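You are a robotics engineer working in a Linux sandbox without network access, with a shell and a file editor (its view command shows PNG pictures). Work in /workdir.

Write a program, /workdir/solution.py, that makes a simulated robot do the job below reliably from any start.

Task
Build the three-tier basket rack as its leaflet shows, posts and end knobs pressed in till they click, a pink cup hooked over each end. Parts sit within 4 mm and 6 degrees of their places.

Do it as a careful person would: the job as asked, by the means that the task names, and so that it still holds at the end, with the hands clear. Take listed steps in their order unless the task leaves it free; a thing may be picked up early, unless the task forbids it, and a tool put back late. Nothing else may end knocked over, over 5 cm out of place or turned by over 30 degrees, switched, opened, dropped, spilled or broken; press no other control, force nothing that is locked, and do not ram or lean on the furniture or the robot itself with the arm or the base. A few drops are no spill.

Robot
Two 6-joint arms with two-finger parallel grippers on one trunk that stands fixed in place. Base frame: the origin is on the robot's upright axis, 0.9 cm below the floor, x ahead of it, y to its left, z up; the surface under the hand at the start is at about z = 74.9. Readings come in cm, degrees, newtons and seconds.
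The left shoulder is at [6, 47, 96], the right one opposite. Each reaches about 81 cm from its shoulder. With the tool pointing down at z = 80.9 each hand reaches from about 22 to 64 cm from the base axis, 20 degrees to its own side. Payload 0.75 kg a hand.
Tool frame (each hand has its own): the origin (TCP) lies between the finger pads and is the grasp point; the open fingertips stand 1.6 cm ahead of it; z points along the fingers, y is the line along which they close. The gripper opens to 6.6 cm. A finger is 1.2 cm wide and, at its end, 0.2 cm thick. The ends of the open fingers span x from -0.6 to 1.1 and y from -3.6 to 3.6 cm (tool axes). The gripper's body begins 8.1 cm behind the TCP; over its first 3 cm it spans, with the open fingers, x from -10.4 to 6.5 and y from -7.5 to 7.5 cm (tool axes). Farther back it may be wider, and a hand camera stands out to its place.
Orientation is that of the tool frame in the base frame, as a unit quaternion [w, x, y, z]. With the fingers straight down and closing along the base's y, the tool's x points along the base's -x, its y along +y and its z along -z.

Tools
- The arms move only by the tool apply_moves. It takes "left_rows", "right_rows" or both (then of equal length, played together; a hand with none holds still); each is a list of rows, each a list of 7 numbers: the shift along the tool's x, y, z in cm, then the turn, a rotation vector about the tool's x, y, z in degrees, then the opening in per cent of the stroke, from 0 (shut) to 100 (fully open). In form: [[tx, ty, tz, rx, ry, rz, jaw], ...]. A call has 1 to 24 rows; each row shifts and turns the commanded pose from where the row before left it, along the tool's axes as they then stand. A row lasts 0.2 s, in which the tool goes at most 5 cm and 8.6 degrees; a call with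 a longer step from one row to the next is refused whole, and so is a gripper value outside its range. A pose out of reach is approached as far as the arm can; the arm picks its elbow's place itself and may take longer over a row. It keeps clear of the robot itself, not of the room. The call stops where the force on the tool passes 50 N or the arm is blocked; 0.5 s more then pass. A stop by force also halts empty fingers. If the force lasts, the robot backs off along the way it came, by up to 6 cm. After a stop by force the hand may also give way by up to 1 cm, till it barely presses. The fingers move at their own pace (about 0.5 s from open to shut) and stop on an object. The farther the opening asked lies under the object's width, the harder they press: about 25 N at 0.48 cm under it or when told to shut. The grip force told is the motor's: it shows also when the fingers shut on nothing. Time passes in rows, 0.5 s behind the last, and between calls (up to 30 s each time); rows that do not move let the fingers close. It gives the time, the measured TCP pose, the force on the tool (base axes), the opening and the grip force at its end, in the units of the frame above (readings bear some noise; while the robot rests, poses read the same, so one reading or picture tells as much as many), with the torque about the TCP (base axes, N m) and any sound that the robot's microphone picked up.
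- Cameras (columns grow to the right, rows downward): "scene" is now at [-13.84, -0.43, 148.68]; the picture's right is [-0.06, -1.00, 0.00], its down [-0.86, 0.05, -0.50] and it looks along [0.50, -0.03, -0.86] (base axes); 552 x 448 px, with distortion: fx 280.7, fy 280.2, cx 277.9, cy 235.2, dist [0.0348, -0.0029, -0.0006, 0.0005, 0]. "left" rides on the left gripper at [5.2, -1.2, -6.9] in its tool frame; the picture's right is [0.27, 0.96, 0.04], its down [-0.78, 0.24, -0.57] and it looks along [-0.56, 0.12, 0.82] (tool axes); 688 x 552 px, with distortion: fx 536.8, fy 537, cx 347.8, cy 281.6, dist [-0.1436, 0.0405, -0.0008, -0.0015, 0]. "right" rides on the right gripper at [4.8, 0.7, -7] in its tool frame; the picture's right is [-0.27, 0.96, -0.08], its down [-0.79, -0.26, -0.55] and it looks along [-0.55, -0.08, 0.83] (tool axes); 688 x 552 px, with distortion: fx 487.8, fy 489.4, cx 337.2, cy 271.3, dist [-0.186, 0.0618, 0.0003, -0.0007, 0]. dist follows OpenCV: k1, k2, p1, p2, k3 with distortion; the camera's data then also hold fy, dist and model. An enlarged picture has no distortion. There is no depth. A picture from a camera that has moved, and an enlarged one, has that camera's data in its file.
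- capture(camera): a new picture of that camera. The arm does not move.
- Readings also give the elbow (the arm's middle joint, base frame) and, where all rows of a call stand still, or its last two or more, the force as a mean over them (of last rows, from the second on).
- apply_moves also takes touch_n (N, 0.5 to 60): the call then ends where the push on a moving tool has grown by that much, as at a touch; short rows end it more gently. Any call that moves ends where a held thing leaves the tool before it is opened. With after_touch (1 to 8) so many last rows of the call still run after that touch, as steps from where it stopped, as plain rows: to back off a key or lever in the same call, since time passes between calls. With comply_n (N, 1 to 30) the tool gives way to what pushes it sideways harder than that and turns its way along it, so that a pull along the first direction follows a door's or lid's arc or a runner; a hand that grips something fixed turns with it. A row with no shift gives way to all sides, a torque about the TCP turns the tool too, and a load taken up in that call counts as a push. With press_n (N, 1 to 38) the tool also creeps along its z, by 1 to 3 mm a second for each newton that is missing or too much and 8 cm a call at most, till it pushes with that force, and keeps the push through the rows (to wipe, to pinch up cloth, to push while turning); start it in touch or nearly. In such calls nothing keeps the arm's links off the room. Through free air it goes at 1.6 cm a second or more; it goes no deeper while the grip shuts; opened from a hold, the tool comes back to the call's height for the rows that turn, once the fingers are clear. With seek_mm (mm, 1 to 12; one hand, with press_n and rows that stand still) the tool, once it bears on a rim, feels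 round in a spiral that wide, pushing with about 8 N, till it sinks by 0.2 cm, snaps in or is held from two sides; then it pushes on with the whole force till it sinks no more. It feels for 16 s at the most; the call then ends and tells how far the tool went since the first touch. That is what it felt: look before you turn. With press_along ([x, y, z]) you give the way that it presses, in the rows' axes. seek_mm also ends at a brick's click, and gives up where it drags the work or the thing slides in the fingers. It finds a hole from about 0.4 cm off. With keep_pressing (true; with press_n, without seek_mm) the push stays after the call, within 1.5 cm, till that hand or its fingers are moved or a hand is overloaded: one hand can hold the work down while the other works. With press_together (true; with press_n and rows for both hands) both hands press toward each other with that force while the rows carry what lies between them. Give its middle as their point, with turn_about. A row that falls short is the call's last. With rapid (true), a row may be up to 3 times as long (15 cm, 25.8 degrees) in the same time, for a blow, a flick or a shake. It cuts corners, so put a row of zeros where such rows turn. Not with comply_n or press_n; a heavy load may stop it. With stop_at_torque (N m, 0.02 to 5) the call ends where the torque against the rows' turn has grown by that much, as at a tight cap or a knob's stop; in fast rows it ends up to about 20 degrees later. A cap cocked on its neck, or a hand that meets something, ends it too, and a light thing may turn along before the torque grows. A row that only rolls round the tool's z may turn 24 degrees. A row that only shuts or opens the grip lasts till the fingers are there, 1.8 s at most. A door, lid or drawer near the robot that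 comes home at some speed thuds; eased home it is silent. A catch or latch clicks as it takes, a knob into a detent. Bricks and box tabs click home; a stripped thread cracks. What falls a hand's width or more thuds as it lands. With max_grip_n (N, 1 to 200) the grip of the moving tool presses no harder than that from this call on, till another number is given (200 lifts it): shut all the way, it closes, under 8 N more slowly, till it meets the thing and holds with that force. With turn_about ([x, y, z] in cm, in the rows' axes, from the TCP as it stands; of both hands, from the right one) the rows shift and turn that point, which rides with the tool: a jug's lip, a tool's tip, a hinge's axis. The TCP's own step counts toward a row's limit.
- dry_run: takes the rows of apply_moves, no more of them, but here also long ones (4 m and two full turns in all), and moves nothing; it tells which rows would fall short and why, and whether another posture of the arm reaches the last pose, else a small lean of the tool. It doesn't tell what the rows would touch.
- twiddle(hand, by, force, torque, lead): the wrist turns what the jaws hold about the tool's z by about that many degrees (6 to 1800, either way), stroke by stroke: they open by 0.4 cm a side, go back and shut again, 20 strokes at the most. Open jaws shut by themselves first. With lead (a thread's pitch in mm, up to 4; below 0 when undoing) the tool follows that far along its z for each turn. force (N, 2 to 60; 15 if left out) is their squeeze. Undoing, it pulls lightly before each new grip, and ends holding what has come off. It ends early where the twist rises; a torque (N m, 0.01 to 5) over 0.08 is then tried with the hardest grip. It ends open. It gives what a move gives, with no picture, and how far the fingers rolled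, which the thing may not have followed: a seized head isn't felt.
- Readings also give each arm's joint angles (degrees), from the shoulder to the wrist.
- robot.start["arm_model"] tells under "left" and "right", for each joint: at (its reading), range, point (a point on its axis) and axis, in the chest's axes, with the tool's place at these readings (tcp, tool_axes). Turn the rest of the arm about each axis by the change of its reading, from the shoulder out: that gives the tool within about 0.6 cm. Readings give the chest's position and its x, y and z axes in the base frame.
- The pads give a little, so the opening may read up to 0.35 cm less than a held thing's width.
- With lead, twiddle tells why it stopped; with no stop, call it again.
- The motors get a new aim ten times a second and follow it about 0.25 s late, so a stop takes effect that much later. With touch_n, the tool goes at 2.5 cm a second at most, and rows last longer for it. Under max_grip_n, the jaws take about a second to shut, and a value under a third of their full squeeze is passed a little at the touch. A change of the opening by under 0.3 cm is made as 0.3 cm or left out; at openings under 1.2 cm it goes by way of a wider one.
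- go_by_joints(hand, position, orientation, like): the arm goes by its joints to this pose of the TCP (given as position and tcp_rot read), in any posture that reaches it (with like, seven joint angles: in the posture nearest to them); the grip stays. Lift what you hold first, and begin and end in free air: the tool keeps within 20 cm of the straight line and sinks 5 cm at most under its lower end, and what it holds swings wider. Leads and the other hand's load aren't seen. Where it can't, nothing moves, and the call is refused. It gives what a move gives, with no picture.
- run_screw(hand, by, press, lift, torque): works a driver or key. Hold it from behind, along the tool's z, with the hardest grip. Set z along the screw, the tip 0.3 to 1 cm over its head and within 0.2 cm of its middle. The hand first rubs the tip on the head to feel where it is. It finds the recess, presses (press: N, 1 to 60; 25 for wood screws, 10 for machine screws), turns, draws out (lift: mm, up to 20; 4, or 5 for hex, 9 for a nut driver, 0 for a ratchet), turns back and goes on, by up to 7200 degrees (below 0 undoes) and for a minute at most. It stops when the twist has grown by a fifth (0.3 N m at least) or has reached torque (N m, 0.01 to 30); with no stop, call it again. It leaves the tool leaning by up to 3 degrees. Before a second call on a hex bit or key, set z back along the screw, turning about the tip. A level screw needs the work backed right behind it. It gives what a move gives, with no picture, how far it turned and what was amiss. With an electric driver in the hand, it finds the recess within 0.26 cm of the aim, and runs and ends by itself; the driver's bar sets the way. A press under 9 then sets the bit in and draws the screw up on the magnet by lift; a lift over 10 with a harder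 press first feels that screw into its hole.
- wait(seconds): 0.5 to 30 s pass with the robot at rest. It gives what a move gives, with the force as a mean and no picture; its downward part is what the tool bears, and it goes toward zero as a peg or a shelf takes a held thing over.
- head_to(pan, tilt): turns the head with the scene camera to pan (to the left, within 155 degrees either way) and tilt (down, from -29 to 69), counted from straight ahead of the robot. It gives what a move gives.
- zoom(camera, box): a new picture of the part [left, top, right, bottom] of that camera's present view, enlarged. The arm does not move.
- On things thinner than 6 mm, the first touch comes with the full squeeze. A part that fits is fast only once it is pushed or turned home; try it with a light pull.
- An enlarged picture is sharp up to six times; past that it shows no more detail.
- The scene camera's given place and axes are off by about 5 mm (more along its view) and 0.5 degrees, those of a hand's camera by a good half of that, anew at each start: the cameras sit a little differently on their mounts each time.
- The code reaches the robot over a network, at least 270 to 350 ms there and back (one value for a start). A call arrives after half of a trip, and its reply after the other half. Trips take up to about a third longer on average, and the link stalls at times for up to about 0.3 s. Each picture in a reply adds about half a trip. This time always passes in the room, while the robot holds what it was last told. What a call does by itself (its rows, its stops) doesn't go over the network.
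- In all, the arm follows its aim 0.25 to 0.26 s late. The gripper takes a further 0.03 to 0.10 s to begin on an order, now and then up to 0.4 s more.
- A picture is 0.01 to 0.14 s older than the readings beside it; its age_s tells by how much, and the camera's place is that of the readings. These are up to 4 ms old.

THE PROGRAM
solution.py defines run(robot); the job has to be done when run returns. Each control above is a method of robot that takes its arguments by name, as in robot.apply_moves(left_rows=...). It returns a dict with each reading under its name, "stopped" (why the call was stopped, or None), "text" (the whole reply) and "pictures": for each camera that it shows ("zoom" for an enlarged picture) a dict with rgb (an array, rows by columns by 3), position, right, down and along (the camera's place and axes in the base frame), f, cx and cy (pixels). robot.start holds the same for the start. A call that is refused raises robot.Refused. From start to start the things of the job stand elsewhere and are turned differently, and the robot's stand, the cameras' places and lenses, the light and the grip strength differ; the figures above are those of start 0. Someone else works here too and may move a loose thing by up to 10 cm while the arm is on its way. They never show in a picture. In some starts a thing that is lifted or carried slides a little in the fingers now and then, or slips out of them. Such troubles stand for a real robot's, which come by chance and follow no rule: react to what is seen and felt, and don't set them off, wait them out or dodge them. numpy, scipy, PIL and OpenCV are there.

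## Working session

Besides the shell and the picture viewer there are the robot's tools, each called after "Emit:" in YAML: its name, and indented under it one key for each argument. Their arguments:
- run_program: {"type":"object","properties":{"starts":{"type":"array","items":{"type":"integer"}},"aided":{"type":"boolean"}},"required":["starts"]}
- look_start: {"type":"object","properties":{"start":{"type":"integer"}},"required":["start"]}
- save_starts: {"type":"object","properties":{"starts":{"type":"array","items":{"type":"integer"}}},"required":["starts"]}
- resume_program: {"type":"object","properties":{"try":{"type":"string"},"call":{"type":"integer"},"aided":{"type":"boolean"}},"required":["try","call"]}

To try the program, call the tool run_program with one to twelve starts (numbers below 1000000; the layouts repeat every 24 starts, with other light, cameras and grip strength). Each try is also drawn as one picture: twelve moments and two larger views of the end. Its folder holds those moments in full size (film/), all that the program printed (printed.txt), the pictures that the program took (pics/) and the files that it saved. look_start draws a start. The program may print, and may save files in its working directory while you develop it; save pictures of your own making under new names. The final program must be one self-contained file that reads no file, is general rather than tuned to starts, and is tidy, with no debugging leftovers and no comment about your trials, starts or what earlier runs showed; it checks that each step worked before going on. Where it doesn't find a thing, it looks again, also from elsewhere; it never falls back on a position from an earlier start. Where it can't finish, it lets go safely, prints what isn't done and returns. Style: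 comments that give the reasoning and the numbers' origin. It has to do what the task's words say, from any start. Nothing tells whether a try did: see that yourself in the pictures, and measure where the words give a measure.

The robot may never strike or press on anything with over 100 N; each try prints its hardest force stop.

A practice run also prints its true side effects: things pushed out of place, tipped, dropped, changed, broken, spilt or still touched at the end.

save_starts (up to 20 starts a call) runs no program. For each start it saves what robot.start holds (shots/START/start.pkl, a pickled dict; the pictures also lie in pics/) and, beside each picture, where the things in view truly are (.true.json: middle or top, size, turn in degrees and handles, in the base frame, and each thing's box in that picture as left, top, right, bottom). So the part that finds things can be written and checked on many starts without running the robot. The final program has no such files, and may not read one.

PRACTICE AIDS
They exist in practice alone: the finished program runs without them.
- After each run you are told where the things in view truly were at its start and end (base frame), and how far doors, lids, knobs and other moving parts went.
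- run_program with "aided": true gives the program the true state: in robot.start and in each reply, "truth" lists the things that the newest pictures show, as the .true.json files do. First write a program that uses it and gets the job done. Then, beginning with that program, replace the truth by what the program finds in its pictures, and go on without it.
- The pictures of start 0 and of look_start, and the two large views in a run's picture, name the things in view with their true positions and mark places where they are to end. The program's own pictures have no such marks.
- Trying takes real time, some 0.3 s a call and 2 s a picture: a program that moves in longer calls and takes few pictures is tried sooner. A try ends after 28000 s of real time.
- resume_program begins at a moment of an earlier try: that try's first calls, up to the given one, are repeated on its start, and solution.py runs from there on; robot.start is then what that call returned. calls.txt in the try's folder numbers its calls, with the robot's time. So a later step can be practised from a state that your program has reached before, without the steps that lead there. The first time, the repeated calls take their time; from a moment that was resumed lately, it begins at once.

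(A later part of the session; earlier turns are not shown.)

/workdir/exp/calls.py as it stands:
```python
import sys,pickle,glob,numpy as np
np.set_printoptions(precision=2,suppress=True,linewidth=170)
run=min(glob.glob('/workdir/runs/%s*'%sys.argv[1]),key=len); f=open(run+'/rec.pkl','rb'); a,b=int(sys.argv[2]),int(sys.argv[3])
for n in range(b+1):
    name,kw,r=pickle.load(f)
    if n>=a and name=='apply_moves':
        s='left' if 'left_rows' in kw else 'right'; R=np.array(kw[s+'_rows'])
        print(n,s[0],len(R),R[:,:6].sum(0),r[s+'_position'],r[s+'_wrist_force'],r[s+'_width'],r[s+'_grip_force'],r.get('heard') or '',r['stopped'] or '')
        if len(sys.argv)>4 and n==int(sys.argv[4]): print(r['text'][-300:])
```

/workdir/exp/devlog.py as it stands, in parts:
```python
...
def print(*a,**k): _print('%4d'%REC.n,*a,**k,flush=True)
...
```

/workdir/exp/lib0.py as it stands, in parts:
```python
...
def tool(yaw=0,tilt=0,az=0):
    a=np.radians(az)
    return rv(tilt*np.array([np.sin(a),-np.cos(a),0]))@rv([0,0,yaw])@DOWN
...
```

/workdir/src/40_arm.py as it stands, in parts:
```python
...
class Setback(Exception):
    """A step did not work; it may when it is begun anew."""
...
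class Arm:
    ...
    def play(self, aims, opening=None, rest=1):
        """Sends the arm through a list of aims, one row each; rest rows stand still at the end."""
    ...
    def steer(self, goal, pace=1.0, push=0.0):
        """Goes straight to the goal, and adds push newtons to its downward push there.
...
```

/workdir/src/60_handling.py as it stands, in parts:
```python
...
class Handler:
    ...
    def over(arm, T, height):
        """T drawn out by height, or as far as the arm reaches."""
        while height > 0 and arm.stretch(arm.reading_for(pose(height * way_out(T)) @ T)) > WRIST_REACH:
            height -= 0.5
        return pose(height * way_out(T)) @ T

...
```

```bash
cd /workdir && cat src/45_finding.py; cat exp/lint.py
```

```text
# ----------------------------------------------------------------------------
# The scene camera, and finding parts in its pictures.
# ----------------------------------------------------------------------------

SURFACE = 74.9  # the height of the work as the task gives it; the true one is measured
# Ranges of hue, with their limits midway between the kit's colours.
HUES = {"wood": (10, 70), "green": (120, 186), "blue": (188, 227), "purple": (228, 280), "cup": (320, 368)}
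# The place of work is searched in cells of 8 cm, within which the perspective changes too little to matter.
CELLS = list(itertools.product(range(23, 84, 8), range(-52, 46, 8)))


def shape_of(kind, scale):
    if kind in Basket.COLOURS:
        return Basket(kind, scale)
    return {"divider": Divider, "cup": Cup}[kind](scale) if kind in ("divider", "cup") else Pegged(kind, scale)


def resting(shape, R):
    """The pose in which a shape, turned by R, rests on z = 0 with its middle over the origin."""
    return pose([*-(R @ shape.middle)[:2], -(shape.points @ R[2]).min()], R)


def stances(shape):
    """The ways in which a part may rest: (in its holder or not, poses), the usual ones first."""
    def all_round(leans, step, period=360):
        return [resting(shape, turn(Z * yaw) @ turn(lean)) for lean in leans for yaw in np.arange(0, period, step)]

    if isinstance(shape, Basket):
        return [(False, all_round([0 * X], 5, 180))]
    if isinstance(shape, Cup):
        return [(False, all_round([0 * X], 9)), (False, all_round([-90 * Y, 81 * Y, 90 * X, -90 * X, 180 * X], 10))]
    # The holders keep dividers 5.5 mm and pegs 2 mm above the mat.
    if isinstance(shape, Divider):
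        return [(True, [raised(T, 0.55) for T in all_round([0 * X], 3, 180)]),
                (False, all_round([90 * X], 4, 180) + all_round([45 * X], 4))]
    standing = (True, [raised(resting(shape, np.eye(3)), 0.2)])
    if shape.kind == "knob":
        return [standing, (False, all_round([180 * X], 360) + all_round([65 * X, 100 * X, 145 * X], 24))]
    return [standing, (False, all_round([92 * X], 8)),
            (False, all_round([15 * X], 30) + all_round([32 * X], 15) + all_round([72 * X, 108 * X], 8))]


def loosen(thing, slack):
    """Lets fits shift a resting thing by about slack, and lift or tip it as far as such a thing may be."""
    lean = 1.0 if thing.sunk else 30 / thing.shape.radius
    R = np.kron(np.eye(2), thing.world[:3, :3])
    spread = np.array([slack, slack, 0.15 if thing.sunk else 0.5, lean, lean, 60 * slack / thing.shape.radius])
    thing.expect(thing.T, R.T @ np.diag(spread ** 2) @ R)


def silhouette(picture, things):
    mask = np.zeros(picture.size[::-1], np.uint8)
    for thing in things:
        for piece in thing.pieces:
            cv2.fillConvexPoly(mask, cv2.convexHull(picture.pixels(piece.points).round().astype(np.int32)), 1)
    return mask > 0


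def share_in(mask, uv):
    return ndimage.map_coordinates(mask, uv.T[::-1], order=0).mean()


def fair_merit(thing):
    """Grey and white are everywhere, so out of their holders such parts have to show nearly their whole outline."""
    return 0.55 if thing.shape.tint is not None else 0.68 if thing.sunk else 0.78


def mistaken(thing, sights):
    """Posts in line with a view pass for one another; tells whether the other length fits the sights better."""
    shape = thing.shape
    if shape.kind not in Pegged.LENGTHS or support(sights) > 0.93:
        return False
    other = Pegged(next(kind for kind in Pegged.LENGTHS if kind != shape.kind), shape.scale)
    # It shares the thing's foot or, out of the holder, perhaps its top.
    for shift in (0, shape.length - other.length)[:2 - thing.sunk]:
        rival = Thing(other, thing.T @ pose(shift * Z))
        rival.sunk = thing.sunk
        loosen(rival, 0.4)
        views = [Sight(sight.picture, rival, sight.screens) for sight in sights]
        locate(views, 1.0, tries=2)
        print('   rival', shape.kind, round(support(sights), 2), round(support(views), 2))  # DEV
        if support(views) > max(support(sights) + 0.07, 0.75):
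            return True
    return False


def guesses(probe, poses, stain, cells, ground, credible):
    """Up to 40 things like the probe's, roughly where they may be in the cells, the likeliest first."""
    picture, shape = probe.picture, probe.thing.shape
    field = np.dstack([picture.slopes(shape.tint), np.float32(stain[::2, ::2])])
    busy = stain[::2, ::2] & ((norm(field[..., :2], axis=2) > 0.4) | (shape.tint is not None))
    out = []
    for x, y in cells:
        spot = np.array([x, y, ground(x, y)])
        per_cm = picture.per_cm(spot)
        centre = picture.pixels(spot + put(poses[0], shape.middle)) / 2
        (left, top), (right, bottom) = np.maximum([centre - 2.4 * per_cm, centre + 2.4 * per_cm], 0).astype(int)
        if busy[top:bottom, left:right].sum() < 0.012 * (shape.radius * per_cm) ** 2 or per_cm > 50:
            continue
        for T in poses:
            if probe.draw(pose(spot) @ T, border=-60) > 12:
                score, shift = probe.scores(4.5 * per_cm, field)
                middle, at = put(T, shape.middle), spot
                for _ in range(2):
                    at = picture.at_height(picture.pixels(spot + middle) + shift, ground(*at[:2]) + middle[2])[0]
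                out.append((score, pose(at - middle) @ T))
    things = []
    for thing in filter(credible, (Thing(shape, T) for _, T in sorted(out, key=lambda guess: -guess[0]))):
        # One spot that is rich in edges must not use up all the guesses.
        if sum(norm(thing.middle - other.middle) < 2.5 for other in things) < 10:
            things.append(thing)
        if len(things) == 40:
            break
    return things


class Head:
    """The scene camera. It is turned to the work once and then stays, so its error stays too."""

    def __init__(self, link, pan, tilt):
        self.link = link
        link.call("head_to", pan=pan, tilt=tilt)
        self.view = Picture(link.call("capture", camera="scene")["pictures"]["scene"])
        bare_table = corners(range(24, 34), range(-30, 30, 2), [SURFACE])
        self.grey = np.median(self.view.colours(self.view.pixels(bare_table)), axis=0)
        self.hues = dict(HUES)

    def enlarge(self, centre, share):
        half = self.view.size * share / 2
        centre = np.clip(centre, half, self.view.size - half)
        box = [int(v) for v in np.r_[centre - half, centre + half]]
        return self.link.call("zoom", camera="scene", box=box)["pictures"]["zoom"]

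    def zoom(self, things, margin=1.5):
        """An enlarged picture that holds the things, and is still sharp (6 times at most)."""
        uv = self.view.pixels(np.vstack([put(thing.world, thing.shape.points) for thing in things]))
        span = np.ptp(uv, axis=0) + 2 * margin * self.view.per_cm(things[0].middle)
        share = np.clip((span / self.view.size).max(), 1 / 6, 0.99)
        return Picture(self.enlarge((uv.min(0) + uv.max(0)) / 2, share), self.view, self.grey)

    def overview(self):
        return Picture(self.enlarge(self.view.pixels([55, -4, SURFACE]), 0.65), self.view, self.grey)

    def survey(self):
        """The whole place of work as one picture, joined from six that are enlarged four times."""
        middle = self.view.pixels([48, -4, SURFACE])
        return self.join([self.enlarge(middle + 0.24 * self.view.size * step, 0.25)
                          for step in itertools.product((-1, 0, 1), (-0.5, 0.5))])

    def join(self, tiles):
        f = 4 * self.view.f[0]
        firsts = np.array([-np.array([tile["cx"], tile["cy"]]) * f / tile["f"] for tile in tiles])
        lasts = firsts + [np.array(tile["rgb"].shape[1::-1]) * f / tile["f"] for tile in tiles]
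        origin = firsts.min(0)
        size = tuple(int(v) for v in lasts.max(0) - origin)
        rgb = np.zeros((*size[::-1], 3), np.uint8)
        for tile, first in zip(tiles, firsts):
            cv2.warpAffine(tile["rgb"], np.c_[np.eye(2) * f / tile["f"], first - origin], size, rgb,
                           borderMode=cv2.BORDER_TRANSPARENT)
        data = {**tiles[0], "rgb": rgb, "f": f, "fy": f, "cx": -origin[0], "cy": -origin[1]}
        picture = Picture(data, self.view, self.grey)
        if "divider" not in self.hues:
            # Yellow lies only some 16 degrees of hue above wood, and the light shifts both by nearly as much.
            holders = corners(np.arange(36, 58, 0.3), np.arange(-10, 32, 0.3), [SURFACE + 2])
            u, v = picture.pixels(holders).astype(int).T
            split = np.median(picture.hsv[0][v, u][self.stain(picture, "wood")[v, u]]) + 8
            self.hues.update(wood=(split - 17, split), divider=(split, 70))
        return picture

    def stain(self, picture, kind, shaded=False):
        """Where the picture has a kind's colour. White is told from the table only where it is not shaded."""
        key = self.hues.get(kind, (kind, shaded))
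        if key not in picture.stains:
            hue, strength, light = picture.hsv
            if kind in self.hues:
                mask = ((hue - key[0]) % 360 < key[1] - key[0]) & (strength > 0.2) & (strength * light > 0.2)
            elif kind == "short post":
                mask = (strength < 0.3) & (light > (0.3 if shaded else 0.4)) & (light < 1.3)
            else:
                mask = (strength < 0.23) & (light > (0.72 if shaded else 1.15))
            picture.stains[key] = mask
        return picture.stains[key]

    def merit(self, sight, stain):
        """How well a fitted sight is borne out, 1 at best: by its edges and by the colours beside them."""
        picture, thing, shape = sight.picture, sight.thing, sight.thing.shape
        if sight.count < 20:
            return 0.0
        if isinstance(shape, Pegged) and thing.sunk:
            foot = picture.pixels(put(thing.world, ring(1.7 * shape.scale, 0)))
            if share_in(self.stain(picture, "wood"), foot) < 0.2:
                return 0.0
        inside = min(1.0, share_in(stain, sight.uv - 2.5 * sight.normal) / (0.5 if shape.tint is None else 0.7))
        # White that runs on beyond a knob's outline belongs to its peg, or to some other thing.
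        spill = share_in(self.stain(picture, "knob"), sight.uv + 4 * sight.normal) if shape.kind == "knob" else 0.0
        return sight.support * inside - 0.7 * spill

    def search(self, picture, shape, known, cells, ground, credible=None):
        """Offers what looks like a thing of that shape, the likeliest first, each with its merit.

        known is asked anew after each offer for the things that are accounted for.
        """
        close_by = picture.parent is not self.view
        offered, trials = [], {}

        def unexplained():
            """Its colour outside known things, as it is asked of a loose thing and of one in its holder."""
            free = ~silhouette(picture, [t for t in known() if not isinstance(t.shape, Basket)])
            return [free & self.stain(picture, shape.kind, shaded) for shaded in (close_by, True)]

        def judge(things):
            stains = unexplained()
            twins = offered + [t.middle for t in known() if t.shape.kind == shape.kind]
            for thing in things:
                thing.T = thing.prior.copy()
                sight = Sight(picture, thing, known())
                refine([sight], (8, 5, 3, 2.5))
                new = all(norm(thing.middle - middle) > 1.2 for middle in twins)
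                trials[thing] = self.merit(sight, stains[thing.sunk]) if new else 0.0

        def offers(allowance):
            while trials:
                best = max(trials, key=lambda t: trials[t] - fair_merit(t))
                if trials[best] < fair_merit(best) - allowance:
                    return
                offered.append(best.middle)
                print('   ?', shape.kind, round(trials[best], 2), best.middle, round(angle(best.T[:3, 2], Z)))  # DEV
                yield best, trials.pop(best)
                judge([t for t in trials if trials[t] > 0.3 and norm(t.middle - offered[-1]) < 2 * shape.radius])

        for sunk, poses in stances(shape):
            probe, count = Sight(picture, Thing(shape, pose())), None
            probe.thing.sunk = sunk
            # A cell gives one guess for each pose, so another pass may find a neighbour.
            while count != len(offered):
                count = len(offered)
                things = guesses(probe, poses, unexplained()[sunk], cells, ground, credible)
                for thing in things:
                    thing.sunk = sunk
                    loosen(thing, 1.0)
                judge(things)
                yield from offers(0.0)
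        # From close by, chance makes fewer outlines.
        if close_by:
            yield from offers(0.12)


"""crude lint: undefined globals, unused top-level names/methods/attributes, unknown attributes, long lines"""
import ast,sys,builtins,symtable,re,glob
src=''.join(open(f).read() for f in sorted(glob.glob('/workdir/src/*.py')))
if len(sys.argv)>1: src=open(sys.argv[1]).read()
top=symtable.symtable(src,'s','exec'); defined={s.get_name() for s in top.get_symbols() if s.is_assigned() or s.is_imported() or s.is_namespace()}
def walk(t):
    for s in t.get_symbols():
        n=s.get_name()
        if s.is_global() and n not in defined and not hasattr(builtins,n): print('undefined',n,'in',t.get_name())
    for c in t.get_children(): walk(c)
walk(top)
tree=ast.parse(src)
for f in ast.walk(tree):
    if isinstance(f,ast.FunctionDef):
        st={n.id for n in ast.walk(f) if isinstance(n,ast.Name) and isinstance(n.ctx,ast.Store)}|{a.arg for a in f.args.args}
        ld={n.id for n in ast.walk(f) if isinstance(n,ast.Name) and isinstance(n.ctx,ast.Load)}
        for n in st-ld-{'_','self'}: print('unused local',n,'in',f.name)
loads={n.attr for n in ast.walk(tree) if isinstance(n,ast.Attribute) and isinstance(n.ctx,ast.Load)}|{n.id for n in ast.walk(tree) if isinstance(n,ast.Name) and isinstance(n.ctx,ast.Load)}
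stores={n.attr for n in ast.walk(tree) if isinstance(n,ast.Attribute) and isinstance(n.ctx,ast.Store)}|{n.name for n in ast.walk(tree) if isinstance(n,(ast.FunctionDef,ast.ClassDef))}|defined
cls={t.id for c in ast.walk(tree) if isinstance(c,ast.ClassDef) for a in c.body if isinstance(a,ast.Assign) for x in a.targets for t in ast.walk(x) if isinstance(t,ast.Name)}
for n in sorted((stores|cls)-loads-{'run','__init__'}): print('never used',n)
for n in ast.walk(tree):
    if isinstance(n,ast.Attribute) and n.attr not in stores|cls:
        b=n.value.id if isinstance(n.value,ast.Name) else n.value.attr if isinstance(n.value,ast.Attribute) else ''
        if b in('self','bench','handler','arm','part','thing','shape','seat','head','picture','sight','builder','link','tool','held'): print('unknown attr',b,n.attr,n.lineno)
for i,l in enumerate(src.split('\n')):
    if len(l)>120 and not l.endswith('# DEV'): print('long',i+1,l[:60])
```

```bash
cd /workdir && python3 exp/calls.py 028_start62 181 186 | cut -c1-260; python3 exp/calls.py 025_start30 463 467 | cut -c1-260; W=150 exp/lg 025_start30 450 480 'rival|rack|at pick|seen|shut'; grep -h "Setback.*\(left the tool\|slipped\|not seen in the fingers\)" runs/*/log.txt | wc -l; grep -l "left the tool\|slipped" runs/*/log.txt
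```

```text
181 l 3 [0. 0. 0. 0. 0. 0.] [57.62, 11.98, 79.63] [-4.4, 3.5, 4.7] 0.23 33.3  
182 l 7 [-3.03 -0.22 -3.99  1.45 -1.91 -1.18] [57.47, 12.09, 81.23] [2.4, -0.7, -10.1] 0.23 33.0  
183 l 7 [-2.97  0.26 -4.58 -0.02 -0.5  -0.57] [57.54, 12.12, 86.5] [-2.0, 1.9, -10.3] 0.23 33.2  
184 l 20 [26.66 -5.98 -8.49  1.05  2.72  5.2 ] [57.0, 11.5, 91.87] [-17.3, 16.8, -1.6] 0.0 25.7  stopped in row 5 (left hand): the held thing left the tool; the commanded pose is now the measured one
186 l 3 [0. 0. 0. 0. 0. 0.] [57.01, 11.55, 91.4] [1.1, 0.8, 3.4] 0.79 0.0  
463 r 2 [ 0.3  -0.06  0.32 -0.21  0.22 -0.46] [64.97, -28.58, 78.43] [4.1, 3.8, 5.0] 2.3 0.0  
464 r 3 [0. 0. 0. 0. 0. 0.] [64.96, -28.6, 78.43] [-2.9, -1.7, 3.2] 0.22 33.4  
465 r 7 [-2.71  0.08 -4.15 -1.32 -1.75  1.15] [64.74, -28.82, 80.06] [6.9, 3.0, -9.5] 0.22 33.4  
466 r 7 [-2.75 -0.14 -4.84 -0.46 -0.81  1.2 ] [64.99, -28.82, 84.78] [-10.0, -4.3, -1.0] 0.0 25.7  stopped in row 5 (right hand): the held thing left the tool; the commanded pose is now the measured one
 450 press [-0.19 0.14 0.07] -2.26 [-1. 1.2 24.1] 3
 451 press [-0.11 0.09 -0.03] -2.66 [5.4 6.6 33.2] 4
 453 TAKE green t=997.8 right cost 0.75 open 2.3 tilt 24 [70.62 -20.54 77.06] -> [27.82 0.72 89.31] [23. 56. 57. -22. 53. 59.]
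 465 lifted [-0.22 -0.18 1.62] [0.6 0.55 -0.67] [6.9 3. -9.5]
 466 Setback: the right arm was stopped: stopped in row 5 (right hand): the held thing left the tool; the commanded pose is now the measured one
 466 lost green [70.79 -20.77 83.36]
 477 ? green 0.97 [70.46 -21.19 77.01] 0
 477 TAKE green t=1027.1 right cost 0.70 open 2.3 tilt 24 [70.46 -21.19 77.01] -> [27.63 0.61 89.31] [24. 55. 60. -24. 53. -116.]
4
runs/025_start30/log.txt
runs/028_start62/log.txt
```

```bash
cd /workdir && cat > exp/e22.py <<'E'


# test harness: lets go of parts at random, to rehearse the recovery
_lift=Handler.lift; _dice=None; _drops=0
def _lift2(self,arm):
    global _dice,_drops
    if _dice is None: _dice=np.random.default_rng(int(self.bench.scale*1e6))
    _lift(self,arm); part=arm.held; kind=part.shape.kind
    p={'cup':.45,'divider':.22,'knob':.08,'long post':.12,'short post':.12}.get(kind,.15)
    if _dice.random()<p and _drops<5 and not getattr(self,'_just',0):
        _drops+=1; self._just=1
        arm.steer(self.over(arm,arm.tool.T,_dice.uniform(0.1,4)))
        print('DROP',kind,part.middle)
        arm.play([],arm.width+1.2,rest=3); arm.play([],0,rest=3)
        raise Setback('let go by the harness')
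    self._just=0
Handler.lift=_lift2
E
./mk exp/e22.py
```

```text
(no output)
```

Emit:
run_program:
  starts: [40,25,26,27,28,29,31,32,34,35,41,42]

```text
start 40: the program ran to its end; ended at 2374 s after 1195 calls; force stops 0; side effects: none; picture: runs/029_start40/film.png
truly, at the start (base frame, cm): purple rack basket middle [55.3, 1.2, 76.4], turned -84.0 degrees; green rack basket middle [73.9, -29.2, 76.0], turned -122.0 degrees; blue rack basket middle [62.6, 29.2, 76.0], turned -83.0 degrees; yellow divider middle [47.8, -15.5, 76.5], turned 12.0 degrees; yellow divider middle [48.5, -19.0, 76.5], turned 12.0 degrees; yellow divider middle [49.2, -22.5, 76.5], turned 12.0 degrees; yellow divider middle [50.0, -26.1, 76.5], turned -168.0 degrees; pink hanging cup middle [47.3, -33.6, 76.7], turned -177.0 degrees; pink hanging cup middle [55.5, -35.8, 76.7], turned 169.0 degrees; long white post middle [48.7, 22.6, 79.1], turned 29.0 degrees; short grey post middle [44.0, 38.4, 75.1], turned 83.0 degrees; white end knob middle [34.7, 12.2, 74.3], turned 63.0 degrees; long white post middle [43.5, 22.7, 79.1], turned 98.0 degrees; short grey post middle [43.6, 27.9, 78.0], turned 117.0 degrees; white end knob middle [44.3, -3.2, 75.9], turned -141.0 degrees; long white post middle [43.4, 17.5, 79.1], turned 171.0 degrees
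truly, at the end (base frame, cm): purple rack basket middle [28.7, 0.6, 75.4], turned -88.0 degrees; green rack basket middle [28.6, 0.6, 86.9], turned -88.0 degrees; blue rack basket middle [28.6, 0.7, 95.7], turned -88.0 degrees; yellow divider middle [28.5, 4.0, 87.2], turned 2.0 degrees; yellow divider middle [28.6, 3.9, 76.1], turned 2.0 degrees; yellow divider middle [28.8, -2.7, 76.1], turned 2.0 degrees; yellow divider middle [28.7, -2.6, 87.2], turned -178.0 degrees; pink hanging cup middle [29.0, -11.6, 95.2], turned 92.0 degrees; pink hanging cup middle [28.2, 12.9, 95.1], turned -88.0 degrees; long white post middle [36.0, -9.1, 81.4], turned -30.0 degrees; short grey post middle [21.3, 10.4, 91.3], turned -166.0 degrees; white end knob middle [35.3, 10.9, 98.0], turned -87.0 degrees; long white post middle [22.0, -9.6, 81.4], turned 51.0 degrees; white end knob middle [21.9, -9.6, 98.0], turned 85.0 degrees; long white post middle [35.3, 10.9, 81.4], turned 170.0 degrees; short grey post middle [21.9, -9.6, 91.3], turned 17.0 degrees

1194    seated True [-0.08  0.02 -0.08 -0.01 -2.65  0.01] [(0.99, 234)]
1194 The rack is built.
1195 real 3839 cpu 488

start 25: the program ran to its end; ended at 2171 s after 1131 calls; force stops 0; side effects: none; picture: runs/029_start25/film.png
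truly, at the start (base frame, cm): purple rack basket middle [56.6, 0.9, 77.8], turned -83.0 degrees; green rack basket middle [60.5, 26.2, 77.4], turned 89.0 degrees; blue rack basket middle [74.9, -28.4, 77.4], turned -58.0 degrees; yellow divider middle [44.7, -20.1, 77.9], turned -83.0 degrees; yellow divider middle [46.9, -19.0, 77.9], turned 97.0 degrees; yellow divider middle [50.4, -19.7, 77.9], turned 103.0 degrees; yellow divider middle [55.2, -18.8, 77.9], turned 97.0 degrees; pink hanging cup middle [44.8, -35.4, 78.2], turned -13.0 degrees; pink hanging cup middle [58.2, -33.8, 78.2], turned -62.0 degrees; long white post middle [42.6, 16.1, 80.5], turned -63.0 degrees; short grey post middle [47.7, 16.3, 79.4], turned -166.0 degrees; white end knob middle [41.3, 11.4, 76.6], turned -99.0 degrees; long white post middle [46.9, 31.6, 80.5], turned -1.0 degrees; short grey post middle [47.4, 21.4, 79.4], turned -80.0 degrees; white end knob middle [44.2, 1.4, 77.3], turned -15.0 degrees; long white post middle [42.1, 26.3, 80.5], turned 166.0 degrees
truly, at the end (base frame, cm): purple rack basket middle [28.2, 0.7, 76.9], turned -87.0 degrees; green rack basket middle [28.1, 0.7, 88.1], turned 93.0 degrees; blue rack basket middle [28.1, 0.7, 96.7], turned 93.0 degrees; yellow divider middle [27.9, 3.9, 88.4], turned -177.0 degrees; yellow divider middle [28.0, 3.9, 77.5], turned 3.0 degrees; yellow divider middle [28.3, -2.6, 77.5], turned 3.0 degrees; yellow divider middle [28.2, -2.5, 88.4], turned 3.0 degrees; pink hanging cup middle [28.8, -11.3, 96.2], turned 93.0 degrees; pink hanging cup middle [27.5, 12.7, 96.2], turned -87.0 degrees; short grey post middle [21.7, -9.4, 92.4], turned 134.0 degrees; white end knob middle [35.5, -8.8, 99.0],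 turned -144.0 degrees; short grey post middle [20.8, 10.2, 92.4], turned -111.0 degrees; white end knob middle [34.5, 10.9, 99.0], turned 21.0 degrees; long white post middle [20.8, 10.2, 82.7], turned 176.0 degrees; white end knob middle [20.8, 10.2, 99.0], turned 101.0 degrees; long white post middle [21.7, -9.5, 82.7], turned -19.0 degrees
)]
1130    seated True [ 0.01  0.02  0.06  0.06 -0.01  0.  ] [(1.0, 74)]
1130 The rack is built.
1131 real 3801 cpu 563

start 26: the program ran to its end; ended at 2212 s after 1168 calls; force stops 0; side effects: none; picture: runs/029_start26/film.png
truly, at the start (base frame, cm): purple rack basket middle [60.9, -4.5, 76.8], turned -93.0 degrees; green rack basket middle [69.9, 20.3, 76.4], turned 88.0 degrees; blue rack basket middle [67.9, -30.6, 76.4], turned 85.0 degrees; yellow divider middle [56.2, -24.6, 76.9], turned -95.0 degrees; yellow divider middle [52.4, -24.2, 76.9], turned -95.0 degrees; yellow divider middle [48.6, -23.9, 76.9], turned -95.0 degrees; yellow divider middle [44.8, -23.5, 76.9], turned -95.0 degrees; pink hanging cup middle [41.9, -38.4, 77.1], turned -75.0 degrees; pink hanging cup middle [53.5, -37.8, 77.2], turned -174.0 degrees; long white post middle [49.0, 12.8, 79.7], turned 14.0 degrees; short grey post middle [49.9, 18.2, 78.5], turned 64.0 degrees; white end knob middle [47.4, -12.5, 76.3], turned -54.0 degrees; long white post middle [54.4, 12.0, 79.7], turned 48.0 degrees; short grey post middle [55.3, 17.4, 78.5], turned -6.0 degrees; white end knob middle [47.7, -7.2, 76.3], turned 24.0 degrees; long white post middle [50.7, 23.7, 79.7], turned 138.0 degrees
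truly, at the end (base frame, cm): purple rack basket middle [30.2, 1.2, 75.9], turned -91.0 degrees; green rack basket middle [30.2, 1.2, 87.9], turned 89.0 degrees; blue rack basket middle [30.1, 1.3, 97.3], turned 89.0 degrees; yellow divider middle [30.2, 4.7, 88.3], turned 179.0 degrees; yellow divider middle [30.2, 4.7, 76.6], turned 179.0 degrees; yellow divider middle [30.1, -2.3, 88.3], turned 179.0 degrees; yellow divider middle [30.2, -2.3, 76.6], turned 179.0 degrees; pink hanging cup middle [30.5, 14.2, 96.7], turned -91.0 degrees; pink hanging cup middle [29.8, -11.7, 96.7], turned 89.0 degrees; white end knob middle [22.5, -9.2, 99.7], turned -10.0 degrees; long white post middle [22.6, -9.2, 82.1], turned 15.0 degrees; short grey post middle [22.6, -9.2, 92.6], turned -66.0 degrees; white end knob middle [22.9, 12.0, 99.7], turned 8.0 degrees; long white post middle [23.0, 11.9, 82.1], turned 89.0 degrees; white end knob middle [37.3, -9.5, 99.7], turned -98.0 degrees; short grey post middle [23.0, 11.9, 92.6], turned -58.0 degrees
)]
1167    seated True [ 0.01 -0.02  0.07 -0.08 -0.02  0.  ] [(1.0, 81)]
1167 The rack is built.
1168 real 3910 cpu 577

start 27: the program ran to its end; ended at 3788 s after 1495 calls; force stops 0; side effects: sb nut0 tipped; sb nut0 was pushed out of place; picture: runs/029_start27/film.png
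truly, at the start (base frame, cm): purple rack basket middle [55.7, -7.2, 76.4], turned -98.0 degrees; green rack basket middle [64.2, 17.5, 76.1], turned 79.0 degrees; blue rack basket middle [72.7, -37.9, 76.0], turned 43.0 degrees; yellow divider middle [42.9, -25.7, 76.5], turned 87.0 degrees; yellow divider middle [44.7, -26.2, 76.5], turned 90.0 degrees; yellow divider middle [49.6, -26.5, 76.5], turned 89.0 degrees; yellow divider middle [51.5, -26.2, 76.5], turned 90.0 degrees; pink hanging cup middle [42.5, -38.6, 76.8], turned -179.0 degrees; pink hanging cup middle [51.7, -38.3, 76.8], turned 178.0 degrees; long white post middle [49.9, 27.9, 79.0], turned 91.0 degrees; short grey post middle [45.0, 22.8, 78.0], turned -33.0 degrees; white end knob middle [30.2, 12.0, 74.4], turned 136.0 degrees; long white post middle [44.9, 27.8, 79.0], turned 92.0 degrees; short grey post middle [50.1, 18.0, 78.0], turned -89.0 degrees; white end knob middle [42.0, -7.2, 76.0], turned 88.0 degrees; long white post middle [50.0, 22.9, 79.0], turned -86.0 degrees
truly, at the end (base frame, cm): purple rack basket middle [28.7, 2.2, 75.5], turned -90.0 degrees; green rack basket middle [28.7, 2.2, 86.4], turned 90.0 degrees; blue rack basket middle [28.6, 2.1, 94.7], turned 90.0 degrees; yellow divider middle [28.7, 5.3, 76.2], turned 0.0 degrees; yellow divider middle [28.7, 5.3, 86.6], turned -180.0 degrees; yellow divider middle [28.7, -1.0, 76.2], turned 0.0 degrees; yellow divider middle [28.6, -1.0, 86.6], turned -180.0 degrees; pink hanging cup middle [42.5, -38.7, 76.8], turned -179.0 degrees; pink hanging cup middle [51.7, -38.3, 76.8], turned 178.0 degrees; long white post middle [35.3, 11.8, 81.1], turned 88.0 degrees; short grey post middle [22.0, -7.4, 90.6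], turned -86.0 degrees; white end knob middle [35.2, 11.7, 96.9], turned -177.0 degrees; long white post middle [22.0, 11.7, 81.1], turned 65.0 degrees; white end knob middle [22.0, -7.4, 96.9], turned 168.0 degrees; long white post middle [22.1, -7.3, 81.1], turned -148.0 degrees; short grey post middle [22.0, 11.7, 90.6], turned -152.0 degrees
o knob is to be seen
1494 Given up, since no knob is to be seen. Not fitted: cup (2), knob (1).
1495 real 5387 cpu 1218

start 28: the program ran to its end; ended at 1992 s after 1020 calls; force stops 0; side effects: none; picture: runs/029_start28/film.png
truly, at the start (base frame, cm): purple rack basket middle [59.7, -6.9, 77.3], turned -91.0 degrees; green rack basket middle [68.1, -43.2, 76.9], turned 96.0 degrees; blue rack basket middle [68.4, 18.7, 76.9], turned -89.0 degrees; yellow divider middle [55.1, -27.1, 77.4], turned -93.0 degrees; yellow divider middle [52.9, -26.8, 77.4], turned -92.0 degrees; yellow divider middle [49.1, -26.7, 77.4], turned -92.0 degrees; yellow divider middle [46.8, -25.6, 77.4], turned -93.0 degrees; pink hanging cup middle [45.1, -39.6, 77.7], turned 178.0 degrees; pink hanging cup middle [53.1, -40.6, 77.7], turned -3.0 degrees; long white post middle [49.2, 16.5, 80.1], turned 156.0 degrees; short grey post middle [48.7, 21.9, 79.0], turned -111.0 degrees; white end knob middle [47.5, 6.0, 76.0], turned 87.0 degrees; long white post middle [55.1, 11.6, 80.1], turned -171.0 degrees; short grey post middle [53.7, 27.8, 79.0], turned -98.0 degrees; white end knob middle [46.6, -9.2, 76.8], turned 170.0 degrees; long white post middle [49.7, 11.1, 80.1], turned 162.0 degrees
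truly, at the end (base frame, cm): purple rack basket middle [29.9, 1.8, 76.4], turned -92.0 degrees; green rack basket middle [29.9, 1.8, 88.3], turned 88.0 degrees; blue rack basket middle [29.8, 1.8, 97.5], turned -92.0 degrees; yellow divider middle [30.1, 5.3, 77.1], turned 178.0 degrees; yellow divider middle [29.7, -1.7, 88.6], turned 178.0 degrees; yellow divider middle [29.9, 5.3, 88.6], turned -2.0 degrees; yellow divider middle [29.8, -1.6, 77.1], turned 178.0 degrees; pink hanging cup middle [29.6, -11.0, 96.9], turned 88.0 degrees; pink hanging cup middle [30.3, 14.5, 96.9], turned -92.0 degrees; long white post middle [22.9, 12.5, 82.5], turned 118.0 degrees; short grey post middle [22.2, -8.4, 92.9], turned 166.0 degrees; white end knob middle [37.5, 12.0, 99.9], turned 49.0 degrees; white end knob middle [36.8, -8.9, 99.9], turned 87.0 degrees; white end knob middle [22.2, -8.4, 99.9], turned 137.0 degrees; long white post middle [22.3, -8.4, 82.5], turned -96.0 degrees; short grey post middle [22.9, 12.5, 92.9], turned 28.0 degrees
)]
1019    seated True [ 0.02  0.01  0.07  0.04 -0.04  0.  ] [(1.0, 87)]
1019 The rack is built.
1020 real 3282 cpu 436

start 29: the program ran to its end; ended at 3407 s after 1410 calls; force stops 0; side effects: none; picture: runs/029_start29/film.png
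truly, at the start (base frame, cm): purple rack basket middle [57.9, -3.4, 77.9], turned -95.0 degrees; green rack basket middle [65.3, 21.0, 77.5], turned -88.0 degrees; blue rack basket middle [73.6, -34.7, 77.5], turned 178.0 degrees; yellow divider middle [43.8, -23.9, 78.0], turned -88.0 degrees; yellow divider middle [47.4, -23.8, 78.0], turned 92.0 degrees; yellow divider middle [50.9, -23.7, 78.0], turned 92.0 degrees; yellow divider middle [54.5, -23.6, 78.0], turned -88.0 degrees; pink hanging cup middle [44.8, -38.6, 78.2], turned -165.0 degrees; pink hanging cup middle [54.8, -36.2, 78.2], turned 16.0 degrees; long white post middle [52.2, 17.8, 80.6], turned -166.0 degrees; short grey post middle [47.1, 35.5, 76.3], turned 121.0 degrees; white end knob middle [37.4, 13.7, 75.7], turned 133.0 degrees; long white post middle [47.1, 17.7, 80.6], turned -80.0 degrees; short grey post middle [47.2, 12.5, 79.5], turned 59.0 degrees; white end knob middle [44.9, -5.8, 77.4], turned 48.0 degrees; long white post middle [47.0, 22.8, 80.6], turned 92.0 degrees
truly, at the end (base frame, cm): purple rack basket middle [29.2, 1.9, 76.9], turned -89.0 degrees; green rack basket middle [29.1, 1.8, 88.2], turned -89.0 degrees; blue rack basket middle [29.1, 1.8, 96.9], turned -89.0 degrees; yellow divider middle [29.0, 5.1, 88.5], turned -179.0 degrees; yellow divider middle [29.2, -1.4, 88.5], turned 1.0 degrees; yellow divider middle [29.2, -1.4, 77.6], turned 1.0 degrees; yellow divider middle [29.1, 5.1, 77.6], turned -179.0 degrees; pink hanging cup middle [44.8, -38.6, 78.2], turned -165.0 degrees; pink hanging cup middle [54.8, -36.2, 78.2], turned 16.0 degrees; short grey post middle [22.0, 11.6, 92.6], turned -133.0 degrees; white end knob middle [22.0, 11.6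, 99.2], turned -36.0 degrees; long white post middle [22.0, 11.6, 82.8], turned -108.0 degrees; white end knob middle [22.4, -8.2, 99.2], turned 107.0 degrees; long white post middle [22.4, -8.2, 82.8], turned 42.0 degrees; short grey post middle [22.4, -8.2, 92.6], turned 10.0 degrees; white end knob middle [35.8, 11.9, 99.2], turned 160.0 degrees
 place
1409 Given up, since no grip brings the knob to its place. Not fitted: cup (2), knob (1).
1410 real 4767 cpu 945

start 31: the program ran to its end; ended at 2476 s after 1197 calls; force stops 0; side effects: none; picture: runs/029_start31/film.png
truly, at the start (base frame, cm): purple rack basket middle [52.2, -2.7, 77.5], turned -81.0 degrees; green rack basket middle [67.9, -33.1, 77.1], turned 109.0 degrees; blue rack basket middle [60.4, 22.6, 77.1], turned -89.0 degrees; yellow divider middle [40.5, -25.9, 77.6], turned 94.0 degrees; yellow divider middle [43.9, -25.7, 77.6], turned 94.0 degrees; yellow divider middle [48.3, -24.0, 77.6], turned 93.0 degrees; yellow divider middle [50.7, -25.2, 77.6], turned 94.0 degrees; pink hanging cup middle [40.6, -37.9, 77.8], turned -108.0 degrees; pink hanging cup middle [50.1, -39.0, 77.8], turned 42.0 degrees; long white post middle [40.7, 24.1, 80.0], turned -100.0 degrees; short grey post middle [41.9, 14.4, 79.0], turned 93.0 degrees; white end knob middle [32.9, 5.1, 75.4], turned -167.0 degrees; long white post middle [41.3, 19.3, 80.0], turned -83.0 degrees; short grey post middle [46.2, 19.9, 79.0], turned 10.0 degrees; white end knob middle [40.5, -8.0, 77.0], turned -6.0 degrees; long white post middle [46.8, 15.0, 80.0], turned -62.0 degrees
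truly, at the end (base frame, cm): purple rack basket middle [27.1, 1.0, 76.5], turned -89.0 degrees; green rack basket middle [27.0, 1.0, 87.3], turned -89.0 degrees; blue rack basket middle [27.0, 0.9, 95.6], turned -89.0 degrees; yellow divider middle [26.9, 4.1, 77.2], turned -179.0 degrees; yellow divider middle [27.0, 4.1, 87.6], turned -179.0 degrees; yellow divider middle [27.1, -2.1, 77.2], turned 1.0 degrees; yellow divider middle [27.0, -2.1, 87.6], turned 1.0 degrees; pink hanging cup middle [26.8, 12.4, 95.1], turned -89.0 degrees; pink hanging cup middle [27.2, -10.6, 95.1], turned 91.0 degrees; long white post middle [20.3, 10.3, 82.1], turned -46.0 degrees; short grey post middle [20.2, 10.3, 91.5], turned 58.0 degrees; white end knob middle [33.4, 10.5, 97.8], turned 4.0 degrees; white end knob middle [20.6, -8.7, 97.8], turned -80.0 degrees; long white post middle [20.6, -8.6, 82.1], turned -140.0 degrees; short grey post middle [20.6, -8.6, 91.5], turned 144.0 degrees; white end knob middle [33.8, -8.4, 97.8], turned 48.0 degrees

1196    seated True [-0.08  0.02 -0.08 -0.02 -2.55 -0.  ] [(0.99, 208)]
1196 The rack is built.
1197 real 4016 cpu 608

start 32: the program ran to its end; ended at 2062 s after 1026 calls; force stops 0; side effects: none; picture: runs/029_start32/film.png
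truly, at the start (base frame, cm): purple rack basket middle [54.1, 5.0, 76.5], turned -85.0 degrees; green rack basket middle [59.6, 30.9, 76.1], turned 98.0 degrees; blue rack basket middle [74.8, -22.8, 76.0], turned -156.0 degrees; yellow divider middle [42.4, -19.1, 76.6], turned -84.0 degrees; yellow divider middle [45.8, -18.8, 76.6], turned 96.0 degrees; yellow divider middle [48.2, -19.0, 76.6], turned 98.0 degrees; yellow divider middle [52.8, -18.1, 76.6], turned 96.0 degrees; pink hanging cup middle [45.7, -31.6, 76.8], turned -172.0 degrees; pink hanging cup middle [53.9, -30.8, 76.8], turned 150.0 degrees; long white post middle [44.0, 31.8, 79.1], turned 164.0 degrees; short grey post middle [37.2, 33.8, 78.0], turned 140.0 degrees; white end knob middle [37.2, 11.6, 75.3], turned 124.0 degrees; long white post middle [41.6, 36.2, 79.1], turned -35.0 degrees; short grey post middle [46.4, 27.3, 78.0], turned 97.0 degrees; white end knob middle [42.1, -1.3, 76.0], turned 18.0 degrees; long white post middle [41.9, 25.0, 79.1], turned -55.0 degrees
truly, at the end (base frame, cm): purple rack basket middle [27.9, 0.9, 75.5], turned -87.0 degrees; green rack basket middle [27.9, 0.9, 86.6], turned 93.0 degrees; blue rack basket middle [27.8, 1.0, 95.1], turned -87.0 degrees; yellow divider middle [27.7, 4.0, 76.2], turned 3.0 degrees; yellow divider middle [27.6, 4.1, 86.9], turned -177.0 degrees; yellow divider middle [28.0, -2.3, 76.2], turned 4.0 degrees; yellow divider middle [28.0, -2.3, 86.9], turned 3.0 degrees; pink hanging cup middle [27.1, 12.8, 94.6], turned -87.0 degrees; pink hanging cup middle [28.4, -10.9, 94.6], turned 93.0 degrees; long white post middle [20.5, 10.1, 81.2], turned 176.0 degrees; short grey post middle [20.5, 10.2, 90.8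], turned 85.0 degrees; white end knob middle [35.1, -8.3, 97.3], turned 178.0 degrees; white end knob middle [21.6, -9.1, 97.3], turned 143.0 degrees; long white post middle [21.7, -9.2, 81.2], turned -138.0 degrees; white end knob middle [34.0, 11.0, 97.3], turned -136.0 degrees; short grey post middle [21.7, -9.1, 90.8], turned 160.0 degrees
)]
1025    seated True [ 0.   -0.02  0.05 -0.05  0.02 -0.  ] [(1.0, 74)]
1025 The rack is built.
1026 real 3660 cpu 489

start 34: the program ran to its end; ended at 2359 s after 1141 calls; force stops 0; side effects: none; picture: runs/029_start34/film.png
truly, at the start (base frame, cm): purple rack basket middle [53.9, -0.3, 77.6], turned -86.0 degrees; green rack basket middle [70.4, -26.3, 77.2], turned 7.0 degrees; blue rack basket middle [59.7, 26.1, 77.2], turned 97.0 degrees; yellow divider middle [53.2, -20.3, 77.7], turned -87.0 degrees; yellow divider middle [49.5, -20.5, 77.7], turned -87.0 degrees; yellow divider middle [47.2, -20.8, 77.7], turned -92.0 degrees; yellow divider middle [42.1, -20.9, 77.7], turned 93.0 degrees; pink hanging cup middle [44.4, -34.5, 78.0], turned -176.0 degrees; pink hanging cup middle [52.1, -34.4, 78.0], turned 173.0 degrees; long white post middle [42.3, 14.8, 80.4], turned 0.0 degrees; short grey post middle [41.1, 37.5, 76.2], turned -144.0 degrees; white end knob middle [33.7, 8.6, 76.0], turned -173.0 degrees; long white post middle [46.6, 31.2, 80.4], turned -4.0 degrees; short grey post middle [41.9, 20.2, 79.2], turned -178.0 degrees; white end knob middle [41.6, -4.3, 77.1], turned -80.0 degrees; long white post middle [41.6, 25.5, 80.4], turned -81.0 degrees
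truly, at the end (base frame, cm): purple rack basket middle [27.5, 0.7, 76.7], turned -88.0 degrees; green rack basket middle [27.5, 0.7, 88.4], turned 92.0 degrees; blue rack basket middle [27.4, 0.7, 97.4], turned 92.0 degrees; yellow divider middle [27.6, -2.7, 88.7], turned -178.0 degrees; yellow divider middle [27.3, 4.1, 88.7], turned -178.0 degrees; yellow divider middle [27.7, -2.6, 77.4], turned 2.0 degrees; yellow divider middle [27.4, 4.1, 77.4], turned -178.0 degrees; pink hanging cup middle [27.0, 13.2, 96.9], turned -88.0 degrees; pink hanging cup middle [27.9, -11.9, 96.9], turned 92.0 degrees; short grey post middle [20.0, 10.7, 92.9], turned -162.0 degrees; white end knob middle [35.0, -9.4, 99.8], turned 73.0 degrees; long white post middle [20.0, 10.8, 82.7], turned 13.0 degrees; white end knob middle [34.3, 11.2, 99.8], turned -30.0 degrees; long white post middle [20.7, -9.8, 82.7], turned 120.0 degrees; short grey post middle [20.6, -9.8, 92.9], turned 63.0 degrees; white end knob middle [20.6, -9.8, 99.8], turned 20.0 degrees
)]
1140    seated True [-0.   -0.02  0.06 -0.05  0.03  0.  ] [(1.0, 78)]
1140 The rack is built.
1141 real 3954 cpu 561

start 35: the program ran to its end; ended at 1994 s after 1034 calls; force stops 0; side effects: none; picture: runs/029_start35/film.png
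truly, at the start (base frame, cm): purple rack basket middle [52.5, -5.7, 77.9], turned -91.0 degrees; green rack basket middle [58.8, 17.6, 77.5], turned 82.0 degrees; blue rack basket middle [66.9, -33.8, 77.5], turned 170.0 degrees; yellow divider middle [39.2, -27.4, 78.0], turned -88.0 degrees; yellow divider middle [44.0, -25.8, 78.0], turned 88.0 degrees; yellow divider middle [46.0, -27.2, 78.0], turned 92.0 degrees; yellow divider middle [49.5, -27.1, 78.0], turned 92.0 degrees; pink hanging cup middle [40.7, -39.3, 78.2], turned 176.0 degrees; pink hanging cup middle [49.2, -41.9, 78.2], turned 20.0 degrees; long white post middle [45.4, 9.5, 80.5], turned -36.0 degrees; short grey post middle [40.5, 10.4, 79.4], turned 137.0 degrees; white end knob middle [33.7, 1.0, 75.8], turned -149.0 degrees; long white post middle [41.5, 15.3, 80.5], turned -90.0 degrees; short grey post middle [46.3, 14.3, 79.4], turned 83.0 degrees; white end knob middle [39.7, -11.6, 77.4], turned 83.0 degrees; long white post middle [42.4, 20.1, 80.5], turned 131.0 degrees
truly, at the end (base frame, cm): purple rack basket middle [27.3, 1.9, 77.0], turned -92.0 degrees; green rack basket middle [27.3, 1.8, 87.8], turned 88.0 degrees; blue rack basket middle [27.3, 1.8, 96.2], turned -92.0 degrees; yellow divider middle [27.4, 5.0, 77.6], turned -2.0 degrees; yellow divider middle [27.2, -1.3, 77.6], turned -2.0 degrees; yellow divider middle [27.4, 5.0, 88.1], turned 178.0 degrees; yellow divider middle [27.2, -1.3, 88.1], turned -2.0 degrees; pink hanging cup middle [27.6, 13.5, 95.7], turned -92.0 degrees; pink hanging cup middle [27.1, -9.8, 95.7], turned 88.0 degrees; long white post middle [20.4, -7.4, 82.6], turned -74.0 degrees; white end knob middle [34.2, 11.2, 98.4],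 turned -64.0 degrees; white end knob middle [20.4, -7.5, 98.4], turned -145.0 degrees; short grey post middle [20.9, 11.5, 92.0], turned -121.0 degrees; white end knob middle [33.7, -7.8, 98.4], turned -104.0 degrees; long white post middle [20.9, 11.6, 82.6], turned 107.0 degrees; short grey post middle [20.4, -7.5, 92.0], turned -136.0 degrees
)]
1033    seated True [ 0.   -0.01  0.06 -0.05 -0.01  0.  ] [(1.0, 72)]
1033 The rack is built.
1034 real 3743 cpu 541

start 41: the program ran to its end; ended at 2556 s after 1222 calls; force stops 0; side effects: sb nut0 was pushed out of place; picture: runs/029_start41/film.png
truly, at the start (base frame, cm): purple rack basket middle [51.9, -3.1, 76.9], turned -90.0 degrees; green rack basket middle [69.0, -40.3, 76.5], turned -150.0 degrees; blue rack basket middle [60.4, 24.0, 76.5], turned 90.0 degrees; yellow divider middle [40.4, -24.3, 77.0], turned 93.0 degrees; yellow divider middle [43.8, -24.1, 77.0], turned 93.0 degrees; yellow divider middle [47.2, -23.9, 77.0], turned 93.0 degrees; yellow divider middle [50.6, -23.7, 77.0], turned 93.0 degrees; pink hanging cup middle [41.3, -36.1, 77.2], turned -178.0 degrees; pink hanging cup middle [48.5, -37.2, 77.2], turned 178.0 degrees; long white post middle [43.7, 13.6, 79.5], turned -141.0 degrees; short grey post middle [46.2, 24.3, 78.4], turned -13.0 degrees; white end knob middle [33.7, 5.8, 74.8], turned 177.0 degrees; long white post middle [42.6, 18.4, 79.5], turned -76.0 degrees; short grey post middle [41.4, 23.2, 78.4], turned -27.0 degrees; white end knob middle [40.1, -3.0, 76.4], turned 155.0 degrees; long white post middle [47.4, 19.5, 79.5], turned 113.0 degrees
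truly, at the end (base frame, cm): purple rack basket middle [26.9, 1.2, 76.0], turned -89.0 degrees; green rack basket middle [26.9, 1.2, 86.8], turned -89.0 degrees; blue rack basket middle [26.8, 1.3, 95.1], turned 92.0 degrees; yellow divider middle [26.9, -1.9, 76.6], turned 1.0 degrees; yellow divider middle [26.8, 4.3, 76.6], turned -179.0 degrees; yellow divider middle [26.8, 4.3, 87.0], turned -179.0 degrees; yellow divider middle [26.9, -1.9, 87.0], turned 1.0 degrees; pink hanging cup middle [41.3, -36.1, 77.2], turned -178.0 degrees; pink hanging cup middle [48.5, -37.3, 77.2], turned 178.0 degrees; long white post middle [20.5, -8.4, 81.6], turned 166.0 degrees; short grey post middle [20.0, 10.5, 90.9], turned -49.0 degrees; white end knob middle [33.2, 10.9, 97.3], turned 176.0 degrees; long white post middle [20.0, 10.5, 81.6], turned -50.0 degrees; white end knob middle [38.0, -64.8, 74.8], turned -66.0 degrees; short grey post middle [33.2, 10.9, 90.9], turned -88.0 degrees; white end knob middle [33.7, -8.0, 97.3], turned 36.0 degrees
e knob did not click
1221 Given up, since the knob did not click. Not fitted: cup (2), knob (1).
1222 real 4241 cpu 669

start 42: the program ran to its end; ended at 2112 s after 1072 calls; force stops 0; side effects: none; picture: runs/029_start42/film.png
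truly, at the start (base frame, cm): purple rack basket middle [54.4, 2.1, 77.3], turned -74.0 degrees; green rack basket middle [60.9, 29.4, 76.9], turned 96.0 degrees; blue rack basket middle [66.1, -25.9, 76.9], turned 92.0 degrees; yellow divider middle [53.9, -19.1, 77.4], turned -69.0 degrees; yellow divider middle [51.9, -20.8, 77.4], turned -68.0 degrees; yellow divider middle [47.1, -21.6, 77.4], turned -69.0 degrees; yellow divider middle [43.7, -22.9, 77.4], turned 111.0 degrees; pink hanging cup middle [45.7, -35.3, 77.6], turned -8.0 degrees; pink hanging cup middle [53.7, -34.9, 77.6], turned -174.0 degrees; long white post middle [46.6, 18.0, 80.0], turned 166.0 degrees; short grey post middle [44.5, 33.6, 78.9], turned -17.0 degrees; white end knob middle [30.9, 13.1, 75.1], turned 33.0 degrees; long white post middle [40.7, 22.5, 80.0], turned 29.0 degrees; short grey post middle [39.3, 32.9, 78.9], turned 122.0 degrees; white end knob middle [42.4, -3.8, 76.8], turned 40.0 degrees; long white post middle [40.0, 27.7, 80.0], turned 59.0 degrees
truly, at the end (base frame, cm): purple rack basket middle [27.9, 0.5, 76.3], turned -87.0 degrees; green rack basket middle [27.9, 0.5, 87.8], turned 93.0 degrees; blue rack basket middle [27.9, 0.5, 96.7], turned 93.0 degrees; yellow divider middle [27.8, 3.8, 88.1], turned -177.0 degrees; yellow divider middle [28.1, -2.8, 77.0], turned -177.0 degrees; yellow divider middle [28.0, -2.8, 88.1], turned -177.0 degrees; yellow divider middle [27.7, 3.8, 77.0], turned -177.0 degrees; pink hanging cup middle [28.4, -11.9, 96.1], turned 93.0 degrees; pink hanging cup middle [27.3, 12.8, 96.1], turned -87.0 degrees; white end knob middle [35.4, -9.3, 99.0], turned -175.0 degrees; white end knob middle [21.3, -9.9,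 99.0], turned -135.0 degrees; long white post middle [20.4, 10.3, 82.3], turned 91.0 degrees; short grey post middle [20.4, 10.3, 92.3], turned 17.0 degrees; white end knob middle [34.5, 10.9, 99.0], turned -64.0 degrees; long white post middle [21.3, -9.9, 82.3], turned -15.0 degrees; short grey post middle [21.3, -9.9, 92.3], turned 83.0 degrees
]
1071    seated True [-0.08 -0.02 -0.08 -0.04 -2.62  0.03] [(1.0, 234)]
1071 The rack is built.
1072 real 3617 cpu 499
```

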